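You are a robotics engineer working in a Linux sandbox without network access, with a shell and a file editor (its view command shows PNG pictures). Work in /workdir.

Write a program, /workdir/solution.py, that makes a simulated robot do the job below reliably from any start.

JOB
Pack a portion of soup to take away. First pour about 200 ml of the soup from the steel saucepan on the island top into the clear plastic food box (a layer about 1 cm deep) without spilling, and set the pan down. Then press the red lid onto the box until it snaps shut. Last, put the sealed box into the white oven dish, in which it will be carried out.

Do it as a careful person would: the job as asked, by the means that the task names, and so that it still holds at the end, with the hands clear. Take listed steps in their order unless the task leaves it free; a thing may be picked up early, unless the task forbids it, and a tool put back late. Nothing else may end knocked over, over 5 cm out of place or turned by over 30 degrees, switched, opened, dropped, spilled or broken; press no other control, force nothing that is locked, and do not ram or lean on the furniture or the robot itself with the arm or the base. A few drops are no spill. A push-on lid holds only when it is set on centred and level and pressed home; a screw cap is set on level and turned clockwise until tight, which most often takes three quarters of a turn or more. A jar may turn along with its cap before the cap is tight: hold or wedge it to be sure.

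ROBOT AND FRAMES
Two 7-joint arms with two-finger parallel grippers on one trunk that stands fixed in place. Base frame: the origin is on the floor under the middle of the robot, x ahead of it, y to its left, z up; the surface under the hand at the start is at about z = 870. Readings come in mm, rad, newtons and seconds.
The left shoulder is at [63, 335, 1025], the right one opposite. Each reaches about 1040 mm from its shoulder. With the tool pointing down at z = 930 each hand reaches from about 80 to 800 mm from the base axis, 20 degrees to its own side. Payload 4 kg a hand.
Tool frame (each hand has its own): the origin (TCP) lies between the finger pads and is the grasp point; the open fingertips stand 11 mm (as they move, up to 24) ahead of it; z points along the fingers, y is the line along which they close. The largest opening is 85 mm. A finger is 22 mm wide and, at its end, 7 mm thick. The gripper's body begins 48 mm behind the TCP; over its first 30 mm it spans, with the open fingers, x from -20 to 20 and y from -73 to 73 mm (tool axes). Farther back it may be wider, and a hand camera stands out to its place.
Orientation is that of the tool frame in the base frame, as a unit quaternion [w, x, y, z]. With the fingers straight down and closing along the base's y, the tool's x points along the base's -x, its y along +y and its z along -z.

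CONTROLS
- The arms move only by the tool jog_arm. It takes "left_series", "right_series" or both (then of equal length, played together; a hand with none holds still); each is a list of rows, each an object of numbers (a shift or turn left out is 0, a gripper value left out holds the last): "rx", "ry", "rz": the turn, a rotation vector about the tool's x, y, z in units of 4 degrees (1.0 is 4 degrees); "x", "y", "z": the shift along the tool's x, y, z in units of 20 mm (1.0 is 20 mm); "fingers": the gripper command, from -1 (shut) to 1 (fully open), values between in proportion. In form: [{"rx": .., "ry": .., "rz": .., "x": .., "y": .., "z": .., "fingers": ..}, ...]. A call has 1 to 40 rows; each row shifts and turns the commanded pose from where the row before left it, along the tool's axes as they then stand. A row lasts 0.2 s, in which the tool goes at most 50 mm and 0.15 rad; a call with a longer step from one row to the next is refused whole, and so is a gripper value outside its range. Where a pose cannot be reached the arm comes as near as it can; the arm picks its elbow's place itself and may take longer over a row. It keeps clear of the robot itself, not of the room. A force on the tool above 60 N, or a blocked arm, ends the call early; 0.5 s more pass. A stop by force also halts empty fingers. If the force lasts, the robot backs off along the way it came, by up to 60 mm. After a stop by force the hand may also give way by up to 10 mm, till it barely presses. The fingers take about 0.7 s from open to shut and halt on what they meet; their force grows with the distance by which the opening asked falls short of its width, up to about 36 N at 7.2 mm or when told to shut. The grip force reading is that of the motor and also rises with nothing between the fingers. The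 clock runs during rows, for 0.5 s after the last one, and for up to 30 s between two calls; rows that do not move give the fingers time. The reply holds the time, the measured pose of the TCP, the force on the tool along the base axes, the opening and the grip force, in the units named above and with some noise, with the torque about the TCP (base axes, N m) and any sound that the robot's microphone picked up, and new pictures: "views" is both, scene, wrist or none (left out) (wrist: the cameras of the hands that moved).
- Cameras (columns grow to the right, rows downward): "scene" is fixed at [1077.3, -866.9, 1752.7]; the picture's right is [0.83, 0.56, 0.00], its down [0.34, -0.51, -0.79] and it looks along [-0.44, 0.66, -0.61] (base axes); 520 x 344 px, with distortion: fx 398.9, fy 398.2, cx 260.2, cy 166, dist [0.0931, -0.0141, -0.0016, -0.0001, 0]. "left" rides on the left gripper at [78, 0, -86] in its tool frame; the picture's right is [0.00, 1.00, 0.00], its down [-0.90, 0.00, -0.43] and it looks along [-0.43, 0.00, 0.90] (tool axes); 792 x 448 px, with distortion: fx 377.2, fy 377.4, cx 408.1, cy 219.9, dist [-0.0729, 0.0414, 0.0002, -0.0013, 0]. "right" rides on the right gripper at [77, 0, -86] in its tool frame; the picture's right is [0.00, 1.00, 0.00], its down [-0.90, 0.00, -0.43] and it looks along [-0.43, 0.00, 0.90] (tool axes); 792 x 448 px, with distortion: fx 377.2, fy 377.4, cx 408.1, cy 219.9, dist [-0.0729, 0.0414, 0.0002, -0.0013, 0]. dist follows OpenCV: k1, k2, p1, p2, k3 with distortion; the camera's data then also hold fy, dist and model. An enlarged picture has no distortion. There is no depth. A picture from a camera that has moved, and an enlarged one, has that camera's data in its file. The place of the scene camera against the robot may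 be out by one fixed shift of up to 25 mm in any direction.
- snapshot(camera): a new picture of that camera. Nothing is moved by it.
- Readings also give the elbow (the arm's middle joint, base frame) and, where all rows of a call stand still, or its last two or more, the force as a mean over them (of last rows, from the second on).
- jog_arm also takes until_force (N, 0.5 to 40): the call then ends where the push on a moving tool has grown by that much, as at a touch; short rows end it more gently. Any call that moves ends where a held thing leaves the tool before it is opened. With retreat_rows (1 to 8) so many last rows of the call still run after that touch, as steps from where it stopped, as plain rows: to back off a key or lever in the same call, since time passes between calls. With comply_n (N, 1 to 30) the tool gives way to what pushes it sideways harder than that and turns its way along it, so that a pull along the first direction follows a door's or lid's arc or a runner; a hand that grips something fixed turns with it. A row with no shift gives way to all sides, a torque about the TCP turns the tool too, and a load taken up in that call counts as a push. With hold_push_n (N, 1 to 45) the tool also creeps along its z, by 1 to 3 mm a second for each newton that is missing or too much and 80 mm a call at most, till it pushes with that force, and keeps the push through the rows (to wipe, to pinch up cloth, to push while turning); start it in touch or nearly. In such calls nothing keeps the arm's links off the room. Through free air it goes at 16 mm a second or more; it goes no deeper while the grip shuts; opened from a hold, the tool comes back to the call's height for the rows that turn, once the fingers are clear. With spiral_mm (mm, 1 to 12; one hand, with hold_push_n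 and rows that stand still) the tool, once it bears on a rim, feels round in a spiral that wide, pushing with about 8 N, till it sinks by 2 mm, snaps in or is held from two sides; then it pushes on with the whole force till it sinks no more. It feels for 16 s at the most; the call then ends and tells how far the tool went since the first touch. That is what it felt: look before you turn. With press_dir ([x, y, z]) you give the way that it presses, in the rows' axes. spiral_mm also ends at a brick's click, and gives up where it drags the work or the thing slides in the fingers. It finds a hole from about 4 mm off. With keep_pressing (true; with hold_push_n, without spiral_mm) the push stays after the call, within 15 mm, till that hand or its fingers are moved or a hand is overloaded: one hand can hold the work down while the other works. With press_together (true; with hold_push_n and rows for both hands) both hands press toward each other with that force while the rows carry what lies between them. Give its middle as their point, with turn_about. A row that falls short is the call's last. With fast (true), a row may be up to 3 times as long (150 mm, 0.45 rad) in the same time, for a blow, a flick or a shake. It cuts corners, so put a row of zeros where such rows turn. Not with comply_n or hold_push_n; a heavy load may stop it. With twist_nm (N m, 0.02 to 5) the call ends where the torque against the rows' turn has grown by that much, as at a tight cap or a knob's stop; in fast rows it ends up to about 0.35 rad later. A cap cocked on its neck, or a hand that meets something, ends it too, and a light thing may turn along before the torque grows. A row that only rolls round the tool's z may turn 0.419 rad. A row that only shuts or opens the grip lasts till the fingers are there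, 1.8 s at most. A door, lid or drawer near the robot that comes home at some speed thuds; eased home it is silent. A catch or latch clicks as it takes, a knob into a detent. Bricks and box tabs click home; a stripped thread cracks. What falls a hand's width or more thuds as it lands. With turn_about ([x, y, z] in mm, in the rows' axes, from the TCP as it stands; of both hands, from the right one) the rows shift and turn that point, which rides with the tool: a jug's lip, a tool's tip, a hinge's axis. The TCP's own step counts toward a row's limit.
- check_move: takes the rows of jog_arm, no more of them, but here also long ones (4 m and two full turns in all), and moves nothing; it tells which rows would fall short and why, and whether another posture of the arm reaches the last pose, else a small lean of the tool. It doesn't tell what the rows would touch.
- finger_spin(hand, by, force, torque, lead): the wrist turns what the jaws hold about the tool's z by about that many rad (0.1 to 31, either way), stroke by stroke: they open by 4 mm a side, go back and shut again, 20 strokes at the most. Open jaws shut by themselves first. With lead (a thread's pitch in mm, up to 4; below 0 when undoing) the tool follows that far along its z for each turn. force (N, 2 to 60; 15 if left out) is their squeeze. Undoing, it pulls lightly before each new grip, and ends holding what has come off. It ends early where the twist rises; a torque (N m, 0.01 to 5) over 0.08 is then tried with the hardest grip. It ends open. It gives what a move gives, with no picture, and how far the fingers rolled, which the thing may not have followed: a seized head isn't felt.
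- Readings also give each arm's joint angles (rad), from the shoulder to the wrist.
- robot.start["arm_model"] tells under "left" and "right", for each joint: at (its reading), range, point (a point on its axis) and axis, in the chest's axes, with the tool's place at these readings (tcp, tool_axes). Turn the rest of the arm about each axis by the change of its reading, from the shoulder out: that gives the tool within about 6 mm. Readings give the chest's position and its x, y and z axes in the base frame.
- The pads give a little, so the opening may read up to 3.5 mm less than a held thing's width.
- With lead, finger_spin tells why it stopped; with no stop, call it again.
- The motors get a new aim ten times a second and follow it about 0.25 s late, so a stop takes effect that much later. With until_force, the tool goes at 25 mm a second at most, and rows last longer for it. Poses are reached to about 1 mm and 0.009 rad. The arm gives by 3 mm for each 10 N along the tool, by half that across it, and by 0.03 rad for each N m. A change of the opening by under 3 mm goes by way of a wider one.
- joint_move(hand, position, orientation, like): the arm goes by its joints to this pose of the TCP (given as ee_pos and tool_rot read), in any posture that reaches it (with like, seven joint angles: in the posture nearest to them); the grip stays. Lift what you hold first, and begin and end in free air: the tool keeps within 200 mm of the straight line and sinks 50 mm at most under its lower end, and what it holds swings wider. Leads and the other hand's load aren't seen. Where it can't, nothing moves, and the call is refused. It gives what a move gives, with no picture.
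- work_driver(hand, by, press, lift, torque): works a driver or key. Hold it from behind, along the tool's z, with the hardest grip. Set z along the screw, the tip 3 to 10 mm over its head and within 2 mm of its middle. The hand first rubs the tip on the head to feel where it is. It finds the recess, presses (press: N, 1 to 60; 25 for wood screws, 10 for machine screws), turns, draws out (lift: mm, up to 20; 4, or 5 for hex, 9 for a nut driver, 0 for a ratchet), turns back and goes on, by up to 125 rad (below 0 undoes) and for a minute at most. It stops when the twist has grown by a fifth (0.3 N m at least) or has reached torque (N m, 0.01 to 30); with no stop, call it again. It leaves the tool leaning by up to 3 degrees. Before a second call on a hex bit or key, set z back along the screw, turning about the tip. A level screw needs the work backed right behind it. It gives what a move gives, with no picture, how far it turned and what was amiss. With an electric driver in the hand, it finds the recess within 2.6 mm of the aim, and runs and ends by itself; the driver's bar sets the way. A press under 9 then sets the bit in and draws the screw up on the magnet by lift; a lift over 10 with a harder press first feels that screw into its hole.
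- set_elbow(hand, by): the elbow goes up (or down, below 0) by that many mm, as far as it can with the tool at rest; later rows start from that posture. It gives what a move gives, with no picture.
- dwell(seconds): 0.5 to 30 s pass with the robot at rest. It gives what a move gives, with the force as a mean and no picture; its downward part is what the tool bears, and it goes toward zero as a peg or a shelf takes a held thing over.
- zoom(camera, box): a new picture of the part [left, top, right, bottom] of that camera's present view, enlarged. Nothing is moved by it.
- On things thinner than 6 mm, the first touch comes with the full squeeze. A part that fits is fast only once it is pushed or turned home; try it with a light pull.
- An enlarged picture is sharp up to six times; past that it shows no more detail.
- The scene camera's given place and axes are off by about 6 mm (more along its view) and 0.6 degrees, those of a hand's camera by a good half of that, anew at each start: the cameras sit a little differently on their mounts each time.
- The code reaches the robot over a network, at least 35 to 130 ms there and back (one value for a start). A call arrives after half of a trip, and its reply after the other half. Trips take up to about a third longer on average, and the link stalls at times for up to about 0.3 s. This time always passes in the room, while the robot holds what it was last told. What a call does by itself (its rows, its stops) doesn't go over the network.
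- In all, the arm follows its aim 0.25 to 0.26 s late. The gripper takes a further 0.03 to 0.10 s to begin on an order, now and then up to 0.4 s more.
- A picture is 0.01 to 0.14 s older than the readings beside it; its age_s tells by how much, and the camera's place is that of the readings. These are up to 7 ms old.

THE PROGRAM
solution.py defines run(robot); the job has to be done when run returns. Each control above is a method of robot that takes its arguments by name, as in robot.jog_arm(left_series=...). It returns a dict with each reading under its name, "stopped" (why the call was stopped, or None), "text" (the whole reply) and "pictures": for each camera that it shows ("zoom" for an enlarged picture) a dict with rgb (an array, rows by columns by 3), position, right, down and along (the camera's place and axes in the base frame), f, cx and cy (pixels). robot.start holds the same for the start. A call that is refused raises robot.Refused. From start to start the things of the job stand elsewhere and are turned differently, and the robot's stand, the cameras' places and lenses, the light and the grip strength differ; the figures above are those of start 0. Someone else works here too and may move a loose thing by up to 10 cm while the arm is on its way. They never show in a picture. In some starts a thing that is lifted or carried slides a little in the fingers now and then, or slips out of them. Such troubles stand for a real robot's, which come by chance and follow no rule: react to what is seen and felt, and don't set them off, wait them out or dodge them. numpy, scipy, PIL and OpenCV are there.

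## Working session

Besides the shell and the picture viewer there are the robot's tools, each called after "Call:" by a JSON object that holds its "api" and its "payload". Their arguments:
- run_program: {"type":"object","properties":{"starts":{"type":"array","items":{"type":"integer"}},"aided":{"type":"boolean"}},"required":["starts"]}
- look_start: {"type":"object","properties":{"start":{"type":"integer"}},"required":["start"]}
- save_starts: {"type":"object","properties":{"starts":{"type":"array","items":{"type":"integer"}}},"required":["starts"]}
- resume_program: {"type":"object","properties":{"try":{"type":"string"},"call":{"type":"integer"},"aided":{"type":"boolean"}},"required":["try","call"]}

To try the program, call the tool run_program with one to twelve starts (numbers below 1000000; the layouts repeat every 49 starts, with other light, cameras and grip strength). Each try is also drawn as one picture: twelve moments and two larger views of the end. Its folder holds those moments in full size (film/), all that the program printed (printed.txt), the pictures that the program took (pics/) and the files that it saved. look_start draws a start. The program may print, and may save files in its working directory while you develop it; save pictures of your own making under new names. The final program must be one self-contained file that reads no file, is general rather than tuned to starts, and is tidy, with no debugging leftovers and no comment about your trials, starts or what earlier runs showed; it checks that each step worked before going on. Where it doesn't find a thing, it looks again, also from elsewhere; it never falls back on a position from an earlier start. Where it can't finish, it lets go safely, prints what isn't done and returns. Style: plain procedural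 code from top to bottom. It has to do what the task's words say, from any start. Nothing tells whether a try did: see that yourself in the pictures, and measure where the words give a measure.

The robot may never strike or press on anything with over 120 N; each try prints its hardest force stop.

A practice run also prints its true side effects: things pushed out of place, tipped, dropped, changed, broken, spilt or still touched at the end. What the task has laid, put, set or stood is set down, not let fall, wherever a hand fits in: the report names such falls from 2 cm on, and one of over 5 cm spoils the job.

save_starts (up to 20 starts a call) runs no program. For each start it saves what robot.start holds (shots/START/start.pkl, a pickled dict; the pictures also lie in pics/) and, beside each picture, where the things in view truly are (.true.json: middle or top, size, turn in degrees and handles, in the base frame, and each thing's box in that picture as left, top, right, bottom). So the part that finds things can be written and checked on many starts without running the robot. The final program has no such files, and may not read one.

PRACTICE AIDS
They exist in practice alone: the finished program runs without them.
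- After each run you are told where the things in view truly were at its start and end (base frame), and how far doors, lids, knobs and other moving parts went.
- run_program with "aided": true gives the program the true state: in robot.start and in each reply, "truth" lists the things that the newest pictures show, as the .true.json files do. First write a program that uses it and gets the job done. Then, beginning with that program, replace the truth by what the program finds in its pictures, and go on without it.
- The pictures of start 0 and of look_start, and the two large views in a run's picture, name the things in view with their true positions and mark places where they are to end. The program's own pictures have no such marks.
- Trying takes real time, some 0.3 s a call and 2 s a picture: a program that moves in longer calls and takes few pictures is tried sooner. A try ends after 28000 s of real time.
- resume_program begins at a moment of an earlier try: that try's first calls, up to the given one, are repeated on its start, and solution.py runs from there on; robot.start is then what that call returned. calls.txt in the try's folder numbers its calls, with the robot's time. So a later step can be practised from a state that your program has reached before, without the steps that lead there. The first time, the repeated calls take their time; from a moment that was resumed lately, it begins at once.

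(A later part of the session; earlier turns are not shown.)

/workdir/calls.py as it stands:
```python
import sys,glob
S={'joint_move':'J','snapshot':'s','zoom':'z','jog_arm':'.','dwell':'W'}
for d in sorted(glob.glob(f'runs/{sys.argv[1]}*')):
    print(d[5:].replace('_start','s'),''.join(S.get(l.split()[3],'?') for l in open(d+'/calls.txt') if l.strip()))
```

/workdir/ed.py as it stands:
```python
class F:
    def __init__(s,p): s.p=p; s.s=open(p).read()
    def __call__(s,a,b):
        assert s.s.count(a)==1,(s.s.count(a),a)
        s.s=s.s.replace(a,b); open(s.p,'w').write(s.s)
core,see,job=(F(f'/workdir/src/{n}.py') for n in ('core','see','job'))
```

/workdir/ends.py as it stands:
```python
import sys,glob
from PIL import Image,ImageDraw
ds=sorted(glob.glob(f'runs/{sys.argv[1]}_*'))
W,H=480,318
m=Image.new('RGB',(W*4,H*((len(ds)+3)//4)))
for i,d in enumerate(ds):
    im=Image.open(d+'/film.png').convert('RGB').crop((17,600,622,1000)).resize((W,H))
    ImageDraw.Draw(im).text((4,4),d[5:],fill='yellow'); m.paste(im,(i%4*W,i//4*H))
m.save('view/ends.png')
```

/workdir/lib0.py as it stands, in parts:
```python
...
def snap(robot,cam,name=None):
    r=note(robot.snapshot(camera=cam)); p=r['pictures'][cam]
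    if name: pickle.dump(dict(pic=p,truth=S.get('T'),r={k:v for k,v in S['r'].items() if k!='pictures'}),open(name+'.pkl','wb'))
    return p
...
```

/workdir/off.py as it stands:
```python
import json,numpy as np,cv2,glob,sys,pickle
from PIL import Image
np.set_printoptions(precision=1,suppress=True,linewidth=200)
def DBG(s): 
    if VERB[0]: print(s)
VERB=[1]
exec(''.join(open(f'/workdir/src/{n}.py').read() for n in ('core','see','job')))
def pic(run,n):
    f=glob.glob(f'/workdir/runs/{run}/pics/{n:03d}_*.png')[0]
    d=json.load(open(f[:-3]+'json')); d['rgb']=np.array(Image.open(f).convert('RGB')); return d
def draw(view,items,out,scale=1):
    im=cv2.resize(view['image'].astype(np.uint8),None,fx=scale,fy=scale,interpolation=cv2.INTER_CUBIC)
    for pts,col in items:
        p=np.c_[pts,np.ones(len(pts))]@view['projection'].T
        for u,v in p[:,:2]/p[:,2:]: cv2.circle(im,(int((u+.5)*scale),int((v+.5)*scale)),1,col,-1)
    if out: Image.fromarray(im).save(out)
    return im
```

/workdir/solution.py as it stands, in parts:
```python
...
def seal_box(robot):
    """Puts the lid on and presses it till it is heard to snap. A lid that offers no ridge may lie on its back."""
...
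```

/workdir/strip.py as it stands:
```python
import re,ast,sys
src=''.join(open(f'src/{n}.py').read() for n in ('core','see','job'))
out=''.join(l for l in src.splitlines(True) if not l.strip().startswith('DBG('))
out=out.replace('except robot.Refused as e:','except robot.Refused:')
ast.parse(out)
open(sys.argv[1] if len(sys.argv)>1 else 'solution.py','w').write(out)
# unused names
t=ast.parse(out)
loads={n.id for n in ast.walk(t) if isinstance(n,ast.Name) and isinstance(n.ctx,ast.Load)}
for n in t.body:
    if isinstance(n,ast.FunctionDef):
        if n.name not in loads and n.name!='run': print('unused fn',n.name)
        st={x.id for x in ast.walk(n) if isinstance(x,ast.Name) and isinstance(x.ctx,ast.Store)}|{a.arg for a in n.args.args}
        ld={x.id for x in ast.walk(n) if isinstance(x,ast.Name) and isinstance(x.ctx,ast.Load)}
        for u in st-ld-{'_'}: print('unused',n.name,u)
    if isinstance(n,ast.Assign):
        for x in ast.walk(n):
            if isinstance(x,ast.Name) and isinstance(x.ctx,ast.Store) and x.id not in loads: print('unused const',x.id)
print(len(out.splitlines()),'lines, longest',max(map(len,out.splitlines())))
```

```bash
cd /workdir; python3 - <<'E'
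from ed import *
job('''def seal_box(robot):
    for _ in range(12):
''','''def seal_box(robot):
    """Puts the lid on and presses it till it is heard to snap. A lid that offers no ridge may lie on its back."""
    for _ in range(14):
''')
E
for f in core see job; do cp src/$f.py src/${f}_v14.py; done; python3 strip.py; cp solution.py sol_v14.py; diff sol_v13.py sol_v14.py; grep -n -i "DBG\|truth\|open(" solution.py
```

```text
1260 lines, longest 127
1038a1039,1068
> def way_over(lid, goal, skirt, sense):
>     """The tool's poses that turn a lid over by the skirt at that y: above it, at it, rolling, over the goal, drawn back."""
>     leaning = turn(y=55) @ DOWN
>     return ([lid @ shift(12, skirt, height) @ leaning @ turn(z=sense * roll)
>              for height, roll in ((160, 0), (28, 0), (220, 0), (220, 60), (220, 120), (220, 180))]
>             + [goal @ shift(back, -skirt, height) @ turn(y=10) @ leaning @ turn(z=180)
>                for back, height in ((-50, 220), (-50, 130), (100, 100))])
> 
> 
> def turn_lid_over(robot, lid):
>     """Rights a lid that lies on its back. It is stood aslant on its edge and sinks as the fingers draw away beneath it."""
>     lid, others = standing(*lid[:2, 3], yaw_of(lid)), ("box", "pan", "dish")
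>     find(robot, "dish")
>     goals = [shift(ahead, aside) @ lid for ahead in (60, 150) for aside in (0, 110, -110)]
>     goals = [goal for goal in goals if all(gap_to(name, place(goal, [[0, 0, 60]])) > 140 for name in others)]
>     paths = [way_over(lid @ turn(z=end), goal @ turn(z=end + twist), side * (LID_SIZE[end % 180 == 0] / 2 - 2), sense)
>              for goal in goals for end in (0, 90, 180, 270) for twist in (0, 45, -45) for side in (1, -1) for sense in (1, -1)]
>     paths = [path for path in paths if all(gap_to(name, hand_points(path)).min() > 90 for name in others)]
>     found = best_path(HANDS, paths, [distance(path[5], path[6]) / 1000 for path in paths]) if paths else None
>     if found is None or not hover(robot, found[0], paths[found[1]][0], found[2], 40):
>         return
>     hand, path = found[0], paths[found[1]]
>     if pinch(robot, hand, path[1]) and opening(hand) < 6 and move(robot, hand, path[2:-1], step=20):
>         touch_down(robot, hand, 45, 1.5)
>         set_fingers(robot, hand, 25)
>         move(robot, hand, path[-1:], step=5, until_force=5.0)
>     set_fingers(robot, hand, 40)
>     rise(robot, hand, 200)
> 
> 
1040c1070,1071
<     for _ in range(12):
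---
>     """Puts the lid on and presses it till it is heard to snap. A lid that offers no ridge may lie on its back."""
>     for _ in range(14):
1041a1073,1076
>         if len(MISSES) > 1 and lid[2, 3] < TABLE + 20:
>             turn_lid_over(robot, lid)
>             MISSES.clear()
>             continue
```

Call:
{"api": "run_program", "payload": {"starts": [346,350,354,358,362,366,370,374,378,382,386,390]}}

```text
start 346: the program ran to its end; ended at 573 s after 223 calls; force stops 0; side effects: none; picture: runs/062_start346/film.png
truly, at the start (base frame, mm): saucepan middle [490.0, -285.0, 919.0], turned 90.0 degrees; food box middle [520.0, 41.0, 900.0], turned -71.0 degrees; oven dish middle [984.0, 112.0, 900.0], turned 162.0 degrees; lid middle [440.0, 270.0, 883.0], turned 180.0 degrees
truly, at the end (base frame, mm): saucepan middle [508.0, -433.0, 919.0], turned -70.0 degrees; food box middle [1011.0, 99.0, 906.0], turned 71.0 degrees; oven dish middle [984.0, 112.0, 900.0], turned 162.0 degrees
Poured about 181 ml of soup, by weight.

start 350: the program ran to its end; ended at 406 s after 163 calls; force stops 0; side effects: none; picture: runs/062_start350/film.png
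truly, at the start (base frame, mm): saucepan middle [573.0, -510.0, 919.0], turned 7.0 degrees; food box middle [400.0, 78.0, 900.0], turned -110.0 degrees; oven dish middle [599.0, -164.0, 900.0], turned 178.0 degrees; lid middle [390.0, 320.0, 883.0], turned 180.0 degrees
truly, at the end (base frame, mm): saucepan middle [483.0, -602.0, 919.0], turned -94.0 degrees; food box middle [601.0, -169.0, 906.0], turned 179.0 degrees; oven dish middle [599.0, -164.0, 900.0], turned 178.0 degrees
Poured about 198 ml of soup, by weight.

start 354: the program ran to its end; ended at 388 s after 157 calls; force stops 0; side effects: none; picture: runs/062_start354/film.png
truly, at the start (base frame, mm): saucepan middle [500.0, -500.0, 919.0], turned -62.0 degrees; food box middle [458.0, -122.0, 900.0], turned 75.0 degrees; oven dish middle [883.0, -16.0, 900.0], turned -133.0 degrees; lid middle [390.0, 270.0, 883.0], turned 180.0 degrees
truly, at the end (base frame, mm): saucepan middle [462.0, -511.0, 919.0], turned -93.0 degrees; food box middle [884.0, -20.0, 906.0], turned 46.0 degrees; oven dish middle [883.0, -16.0, 900.0], turned -133.0 degrees
Poured about 199 ml of soup, by weight.

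start 358: the program ran to its end; ended at 338 s after 137 calls; force stops 0; side effects: none; picture: runs/062_start358/film.png
truly, at the start (base frame, mm): saucepan middle [464.0, -550.0, 919.0], turned -98.0 degrees; food box middle [430.0, -104.0, 900.0], turned 113.0 degrees; oven dish middle [898.0, 113.0, 900.0], turned 149.0 degrees; lid middle [390.0, 220.0, 883.0], turned 180.0 degrees
truly, at the end (base frame, mm): saucepan middle [489.0, -542.0, 919.0], turned -78.0 degrees; food box middle [928.0, 97.0, 906.0], turned -121.0 degrees; oven dish middle [898.0, 113.0, 900.0], turned 149.0 degrees
Poured about 185 ml of soup, by weight.

start 362: the program ran to its end; ended at 340 s after 143 calls; force stops 0; side effects: none; picture: runs/062_start362/film.png
truly, at the start (base frame, mm): saucepan middle [411.0, -301.0, 919.0], turned -97.0 degrees; food box middle [408.0, 30.0, 900.0], turned -15.0 degrees; oven dish middle [852.0, 193.0, 900.0], turned 104.0 degrees; lid middle [390.0, 270.0, 883.0], turned 180.0 degrees
truly, at the end (base frame, mm): saucepan middle [463.0, -275.0, 919.0], turned -56.0 degrees; food box middle [861.0, 190.0, 906.0], turned 104.0 degrees; oven dish middle [852.0, 193.0, 900.0], turned 104.0 degrees
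Poured about 214 ml of soup, by weight.

start 366: the program ran to its end; ended at 350 s after 146 calls; force stops 0; side effects: none; picture: runs/062_start366/film.png
truly, at the start (base frame, mm): saucepan middle [375.0, -612.0, 919.0], turned -106.0 degrees; food box middle [398.0, -288.0, 900.0], turned 30.0 degrees; oven dish middle [799.0, -135.0, 900.0], turned -25.0 degrees; lid middle [340.0, 270.0, 883.0], turned 180.0 degrees
truly, at the end (base frame, mm): saucepan middle [399.0, -613.0, 919.0], turned -86.0 degrees; food box middle [825.0, -144.0, 906.0], turned 65.0 degrees; oven dish middle [799.0, -135.0, 900.0], turned -25.0 degrees
Poured about 194 ml of soup, by weight.

start 370: the program ran to its end; ended at 411 s after 177 calls; force stops 0; side effects: none; picture: runs/062_start370/film.png
truly, at the start (base frame, mm): saucepan middle [551.0, -351.0, 919.0], turned -28.0 degrees; food box middle [431.0, 91.0, 900.0], turned -92.0 degrees; oven dish middle [848.0, 104.0, 900.0], turned -58.0 degrees; lid middle [390.0, 320.0, 883.0], turned 180.0 degrees
truly, at the end (base frame, mm): saucepan middle [532.0, -371.0, 919.0], turned -56.0 degrees; food box middle [869.0, 81.0, 906.0], turned 32.0 degrees; oven dish middle [848.0, 104.0, 900.0], turned -58.0 degrees
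Poured about 198 ml of soup, by weight.

start 374: the program ran to its end; ended at 410 s after 159 calls; force stops 0; side effects: none; picture: runs/062_start374/film.png
truly, at the start (base frame, mm): saucepan middle [503.0, -477.0, 919.0], turned -20.0 degrees; food box middle [489.0, 19.0, 900.0], turned 123.0 degrees; oven dish middle [833.0, -136.0, 900.0], turned -170.0 degrees; lid middle [390.0, 270.0, 883.0], turned 180.0 degrees
truly, at the end (base frame, mm): saucepan middle [459.0, -511.0, 919.0], turned -61.0 degrees; food box middle [809.0, -143.0, 906.0], turned -170.0 degrees; oven dish middle [833.0, -136.0, 900.0], turned -170.0 degrees
Poured about 194 ml of soup, by weight.

start 378: the program ran to its end; ended at 391 s after 162 calls; force stops 0; side effects: none; picture: runs/062_start378/film.png
truly, at the start (base frame, mm): saucepan middle [605.0, -429.0, 919.0], turned -178.0 degrees; food box middle [609.0, -60.0, 900.0], turned 100.0 degrees; oven dish middle [957.0, -94.0, 900.0], turned 166.0 degrees; lid middle [440.0, 220.0, 883.0], turned 180.0 degrees
truly, at the end (base frame, mm): saucepan middle [642.0, -491.0, 919.0], turned -127.0 degrees; food box middle [961.0, -100.0, 906.0], turned -104.0 degrees; oven dish middle [957.0, -94.0, 900.0], turned 166.0 degrees
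Poured about 183 ml of soup, by weight.

start 382: the program ran to its end; ended at 354 s after 140 calls; force stops 0; side effects: none; picture: runs/062_start382/film.png
truly, at the start (base frame, mm): saucepan middle [492.0, -405.0, 919.0], turned -5.0 degrees; food box middle [487.0, -166.0, 900.0], turned 165.0 degrees; oven dish middle [844.0, -85.0, 900.0], turned 159.0 degrees; lid middle [390.0, 270.0, 883.0], turned 180.0 degrees
truly, at the end (base frame, mm): saucepan middle [419.0, -465.0, 919.0], turned -83.0 degrees; food box middle [879.0, -92.0, 906.0], turned -109.0 degrees; oven dish middle [844.0, -85.0, 900.0], turned 159.0 degrees
Poured about 203 ml of soup, by weight.

start 386: the program ran to its end; ended at 395 s after 162 calls; force stops 0; side effects: none; picture: runs/062_start386/film.png
truly, at the start (base frame, mm): saucepan middle [507.0, -408.0, 919.0], turned 21.0 degrees; food box middle [419.0, -18.0, 900.0], turned -35.0 degrees; oven dish middle [914.0, 45.0, 900.0], turned 117.0 degrees; lid middle [340.0, 320.0, 883.0], turned 180.0 degrees
truly, at the end (base frame, mm): saucepan middle [462.0, -489.0, 919.0], turned -69.0 degrees; food box middle [906.0, 64.0, 906.0], turned 26.0 degrees; oven dish middle [914.0, 45.0, 900.0], turned 117.0 degrees
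Poured about 184 ml of soup, by weight.

start 390: the program ran to its end; ended at 322 s after 134 calls; force stops 0; side effects: none; picture: runs/062_start390/film.png
truly, at the start (base frame, mm): saucepan middle [536.0, -384.0, 919.0], turned -122.0 degrees; food box middle [471.0, -65.0, 900.0], turned 164.0 degrees; oven dish middle [882.0, 125.0, 900.0], turned 36.0 degrees; lid middle [390.0, 220.0, 883.0], turned 180.0 degrees
truly, at the end (base frame, mm): saucepan middle [574.0, -394.0, 919.0], turned -92.0 degrees; food box middle [889.0, 125.0, 906.0], turned -144.0 degrees; oven dish middle [882.0, 125.0, 900.0], turned 36.0 degrees
Poured about 201 ml of soup, by weight.
```

```bash
cd /workdir; cmp solution.py sol_v14.py && echo same; python3 calls.py 062; python3 ends.py 062; timeout 200 python3 depth.py 062
```

```text
same
062s346 JJs.JsJs.JszJ.J.s.s.......z.sz..s.W.....JsJ.JszJ.J.s.s........z.zW..........W..W..W..W....Js.Js.Js.J.s.s........Js.Js.J.s.s.....Jz...J.JsJs.Js.J.s.s.....Jz.z.....J.J.........JsJs.Js.J.s.......Js.Js.J.s.s....s.........Js.JsJ
062s350 JJs.JsJs.JsJ.J.s........JsJ.JszJ.J.s.s.......z..zW............W...W....Js.Js.Js.J.s.s.....Jz.z.....J.J........JsJs.JsJ.J.s.......JsJ.JsJ.J.s.s....s........J.Js.JsJ
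062s354 JJs.JsJs.Js.J.s.......Js.Jsz.J.s.s.......z.zW............W..W....Js.JsJ.Js.J.s.s.....Jz.z......J.J........JsJs.Js.J.s.......Js.JsJ.J.s.s....s........J.Js.JsJ
062s358 JJs.JsJs.Jsz.J.s.s.......z.zW..........W..W....Js.JsJ.Js.J.s.s.....Jz.z.....J.J........JsJs.JsJ.J.s.......JsJ.Js.J.s.s....s........Js.JsJ
062s362 JJs.JsJs.JszJ.J.s.s.......z.zW..........W..W....Js.Js.Js.J.s.s........Js.Js.J.s.s.....Jz.z.....J.J........JsJs.Js.Js.J.s.s....s..........Js.JsJ
062s366 JJs.JsJs.Js.Jsz.J.s.s.......z.zW..........W..W....Js.JsJ.Js.J.s.s......Jz.z.....J.J........JsJs.JsJ.Js.J.s.......Js.JsJ.J.s.s....s........J.Js.JsJ
062s370 JJs.JsJs.JsJ.J.s.......JsJ.JszJ.J.s.s.......z.zW............W..W....Js.Js.Js.J.s.s........Js.Js.J.s.s.....Jz.z.....J.J........JsJs.Js.J.s.......Js.Js.J.s.s....s....s......Js.JsJ
062s374 JJs.JsJs.Js.J.s........JsJ.JszJ.J.s.s.......z.zW.........W..W.....Js.Js.JsJ.J.s.s.....Jz.z.....J.J........J.JsJs.Js.J.s.......Js.JsJ.J.s.s....s........J.Js.JsJ
062s378 JJs.JsJs.JsJs.JsJs.Js.J.s.......Js.Jsz.J.s.s.......z.zW..........W..W....J.JsJ.Js.J.s.s.....Jz.z.....J.J.........Js.Js.J.s.......Js.JsJ.J.s.s....s........J.Js.JsJ
062s382 JJs.JsJs.Js.J.s........Js.Jsz.J.s.s.......z.zW............W..W....Js.JsJ.Js.J.s.s.....Jz.z.....J.J........JsJs.JsJ.J.s.s....s.......J.Js.JsJ
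062s386 JJs.JsJs.Js.J.s........Js.Jsz.J.s.s..........Js.Jsz.J.s.s.......z.zW........W..W....Js.JsJ.JsJ.J.s.s.....Jz.z.....J.J.......J.JsJs.Js.Js.J.s.s....s.........Js.JsJ
062s390 JJs.JsJs.Jsz.J.s.s......Js.Jsz.J.s.s.......z.zW...........W..W....Js.JsJ.Js.J.s.s.....Jz.z.....J.JsJ.JsJs.Js.J.s.s....s.........Js.JsJ
062_start346 layer 20.0 mm  (q 0.16, dist 472, dz 3) ['181']
062_start350 layer 7.0 mm  (q 0.47, dist 496, dz -12) ['198']
062_start354 layer 11.4 mm  (q 0.38, dist 495, dz 3) ['199']
062_start358 layer 13.0 mm  (q 0.25, dist 495, dz -3) ['185']
062_start362 layer 8.4 mm  (q 0.47, dist 498, dz -2) ['214']
062_start366 layer 13.3 mm  (q 0.47, dist 497, dz 4) ['194']
062_start370 layer 11.2 mm  (q 0.39, dist 497, dz 0) ['198']
062_start374 layer 11.9 mm  (q 0.32, dist 497, dz -0) ['194']
062_start378 layer 9.0 mm  (q 0.41, dist 495, dz -12) ['183']
062_start382 layer 11.9 mm  (q 0.46, dist 502, dz -12) ['203']
062_start386 layer 7.2 mm  (q 0.45, dist 493, dz -9) ['184']
062_start390 layer 13.5 mm  (q 0.44, dist 498, dz 9) ['201']
```

View /workdir/view/ends.png

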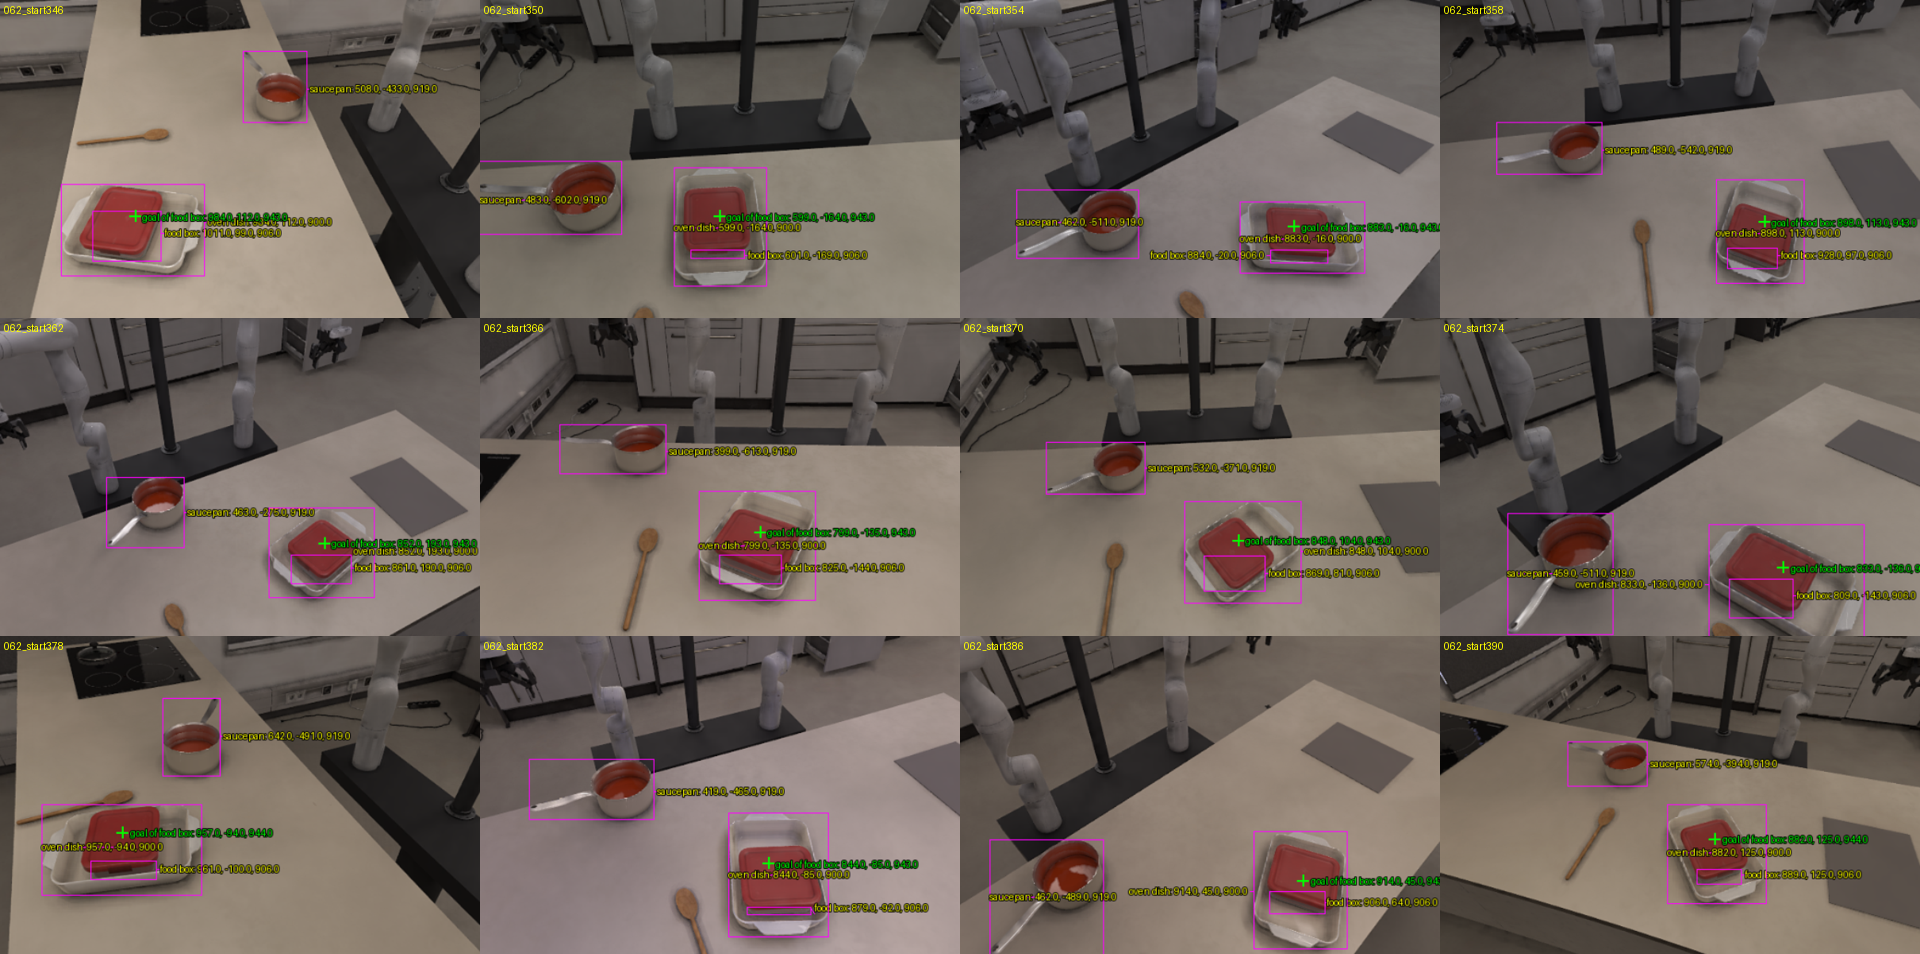

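```bash
cd /workdir; cat depth.py | head -30; python3 - <<'E'
import glob
from PIL import Image,ImageDraw
def fs(s): return [f for f in sorted(glob.glob(f'runs/062_start{s}/pics/*.png')) if '/000_' not in f]
sel=[fs(346)[i] for i in (8,10,23,27,28,29,33)]+[fs(362)[15]]+[fs(370)[i] for i in (18,-4,-3)]+[fs(386)[i] for i in (5,9,10,14)]+[fs(390)[i] for i in (1,6,7,11)]
W,H=400,226
m=Image.new('RGB',(W*5,H*4))
for i,f in enumerate(sel):
    im=Image.open(f).convert('RGB').resize((W,H)); ImageDraw.Draw(im).text((4,4),f[14:17]+' '+f.split('/')[-1],fill='yellow'); m.paste(im,(i%5*W,i//5*H))
m.save('view/a.png')
E
sed -n 38,54p runs/062_start386/calls.txt | tr '\n' ';'; echo; sed -n 17,30p runs/062_start390/calls.txt | tr '\n' ';'; echo; sed -n 17,30p runs/062_start358/calls.txt | tr '\n' ';'
```

```text
exec(open('/workdir/off.py').read())
import re,os
from scipy.optimize import minimize
VERB[0]=0; NOW['filled']=True
ims=[]
for d in sorted(glob.glob(f'runs/{sys.argv[1]}_*')):
    run=d[5:]; best=None
    sc=json.load(open(d+'/pics/000_scene.json'))['position']
    for f in sorted(glob.glob(d+'/pics/*_zoom.json')):
        if norm(np.subtract(json.load(open(f))['position'],sc))>5: best=int(os.path.basename(f)[:3]); break
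    if best is None: continue
    v=straighten(pic(run,best)); c=v['eye']+v['along']*(v['eye'][2]-920)/-v['along'][2]
    cs=[p for p,s in candidates(v,'box',standing(*c[:2],0),250) if norm(p[:2,3]-c[:2])<130][:6]
    b,q=max((fit(v,'box',p@turn(z=k),[7,7,0,0,0,3]) for p in cs for k in (0,90)),key=lambda x:x[1])
    im=layers(v,b); eye=place(inv(b),v['eye'])
    # the soup's own outline: bottom in front, surface behind; its depth is the only shape parameter
    def lines(h):
        p,n=ring(152.5,132.5,16,0).swapaxes(0,1); front=((eye-p)*n).sum(1,keepdims=True)>0.13*eye[2]
        return np.stack([p+UP*2.5+(~front)*h*(UP+0.13*n),n],1)
    def cost(x):
        P=(shift(*v['along']*x[3])@b@shift(x[0],x[1]))[None]; L=lines(x[2]); n=L[:,1]
        r=sample(v,im,P,np.vstack([L[:,0]-1.2*n,L[:,0]+1.2*n]))[0,:,3].reshape(2,-1)
        return -np.nanmean(np.sqrt(np.clip(r[0]-r[1],0,1)+.01))+2e-5*x[3]**2
    r=differential_evolution(cost,[(-5,5),(-5,5),(3,20),(-12,12)],seed=0,tol=1e-4)
    ml=re.findall(r'about (\d+) ml',open(d+'/printed.txt').read())
    print(run,f'layer {r.x[2]:.1f} mm  (q {q:.2f}, dist {norm(eye):.0f}, dz {r.x[3]:.0f})',ml)
    o=draw(v,[(place(shift(*v['along']*r.x[3])@b@shift(*r.x[:2]),lines(r.x[2])[:,0]),(0,255,0))],None,2)
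    u=v['projection']@(b@shift(z=25))[:,3]; u=(u[:2]/u[2]*2).astype(int); ims.append(cv2.getRectSubPix(o,(480,400),tuple(map(float,u))))
while len(ims)%4: ims.append(ims[0]*0)
Image.fromarray(np.vstack([np.hstack(ims[i:i+4]) for i in range(0,len(ims),4)])).save('view/a.png')
38 85.7 s jog_arm;39 88.8 s jog_arm;40 90.0 s jog_arm;41 93.1 s jog_arm;42 94.4 s jog_arm;43 95.6 s jog_arm;44 96.7 s jog_arm;45 98.0 s jog_arm;46 102.3 s joint_move;47 102.4 s snapshot;48 103.5 s jog_arm;49 107.0 s joint_move;50 107.0 s snapshot;51 107.8 s zoom;52 109.0 s jog_arm;53 115.7 s joint_move;54 116.7 s jog_arm;
17 35.1 s jog_arm;18 35.2 s snapshot;19 38.7 s jog_arm;20 42.3 s jog_arm;21 43.1 s jog_arm;22 44.3 s jog_arm;23 46.2 s jog_arm;24 47.5 s jog_arm;25 53.0 s joint_move;26 53.1 s snapshot;27 54.2 s jog_arm;28 56.5 s joint_move;29 56.5 s snapshot;30 57.4 s zoom;
17 35.9 s jog_arm;18 36.0 s snapshot;19 39.3 s jog_arm;20 41.6 s jog_arm;21 42.8 s jog_arm;22 46.0 s jog_arm;23 47.0 s jog_arm;24 51.5 s jog_arm;25 54.1 s jog_arm;26 54.2 s zoom;27 61.1 s jog_arm;28 61.2 s zoom;29 73.8 s dwell;30 77.4 s jog_arm;
```

View /workdir/view/a.png

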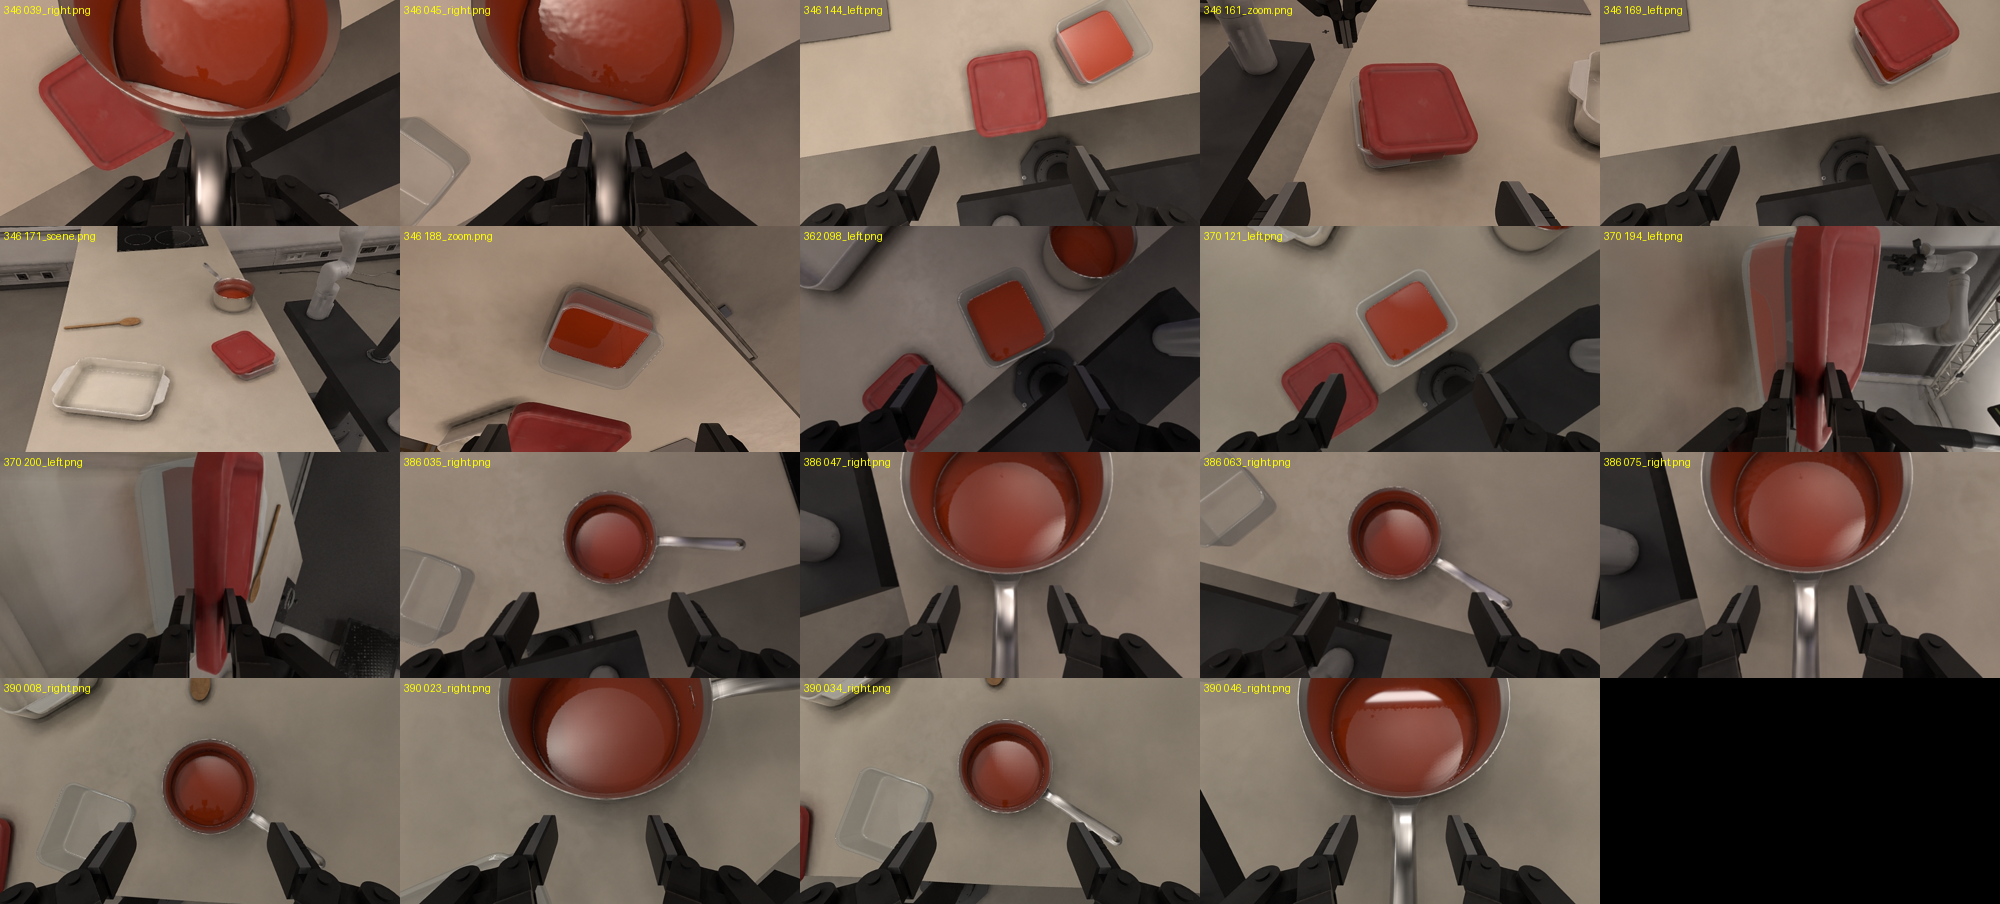

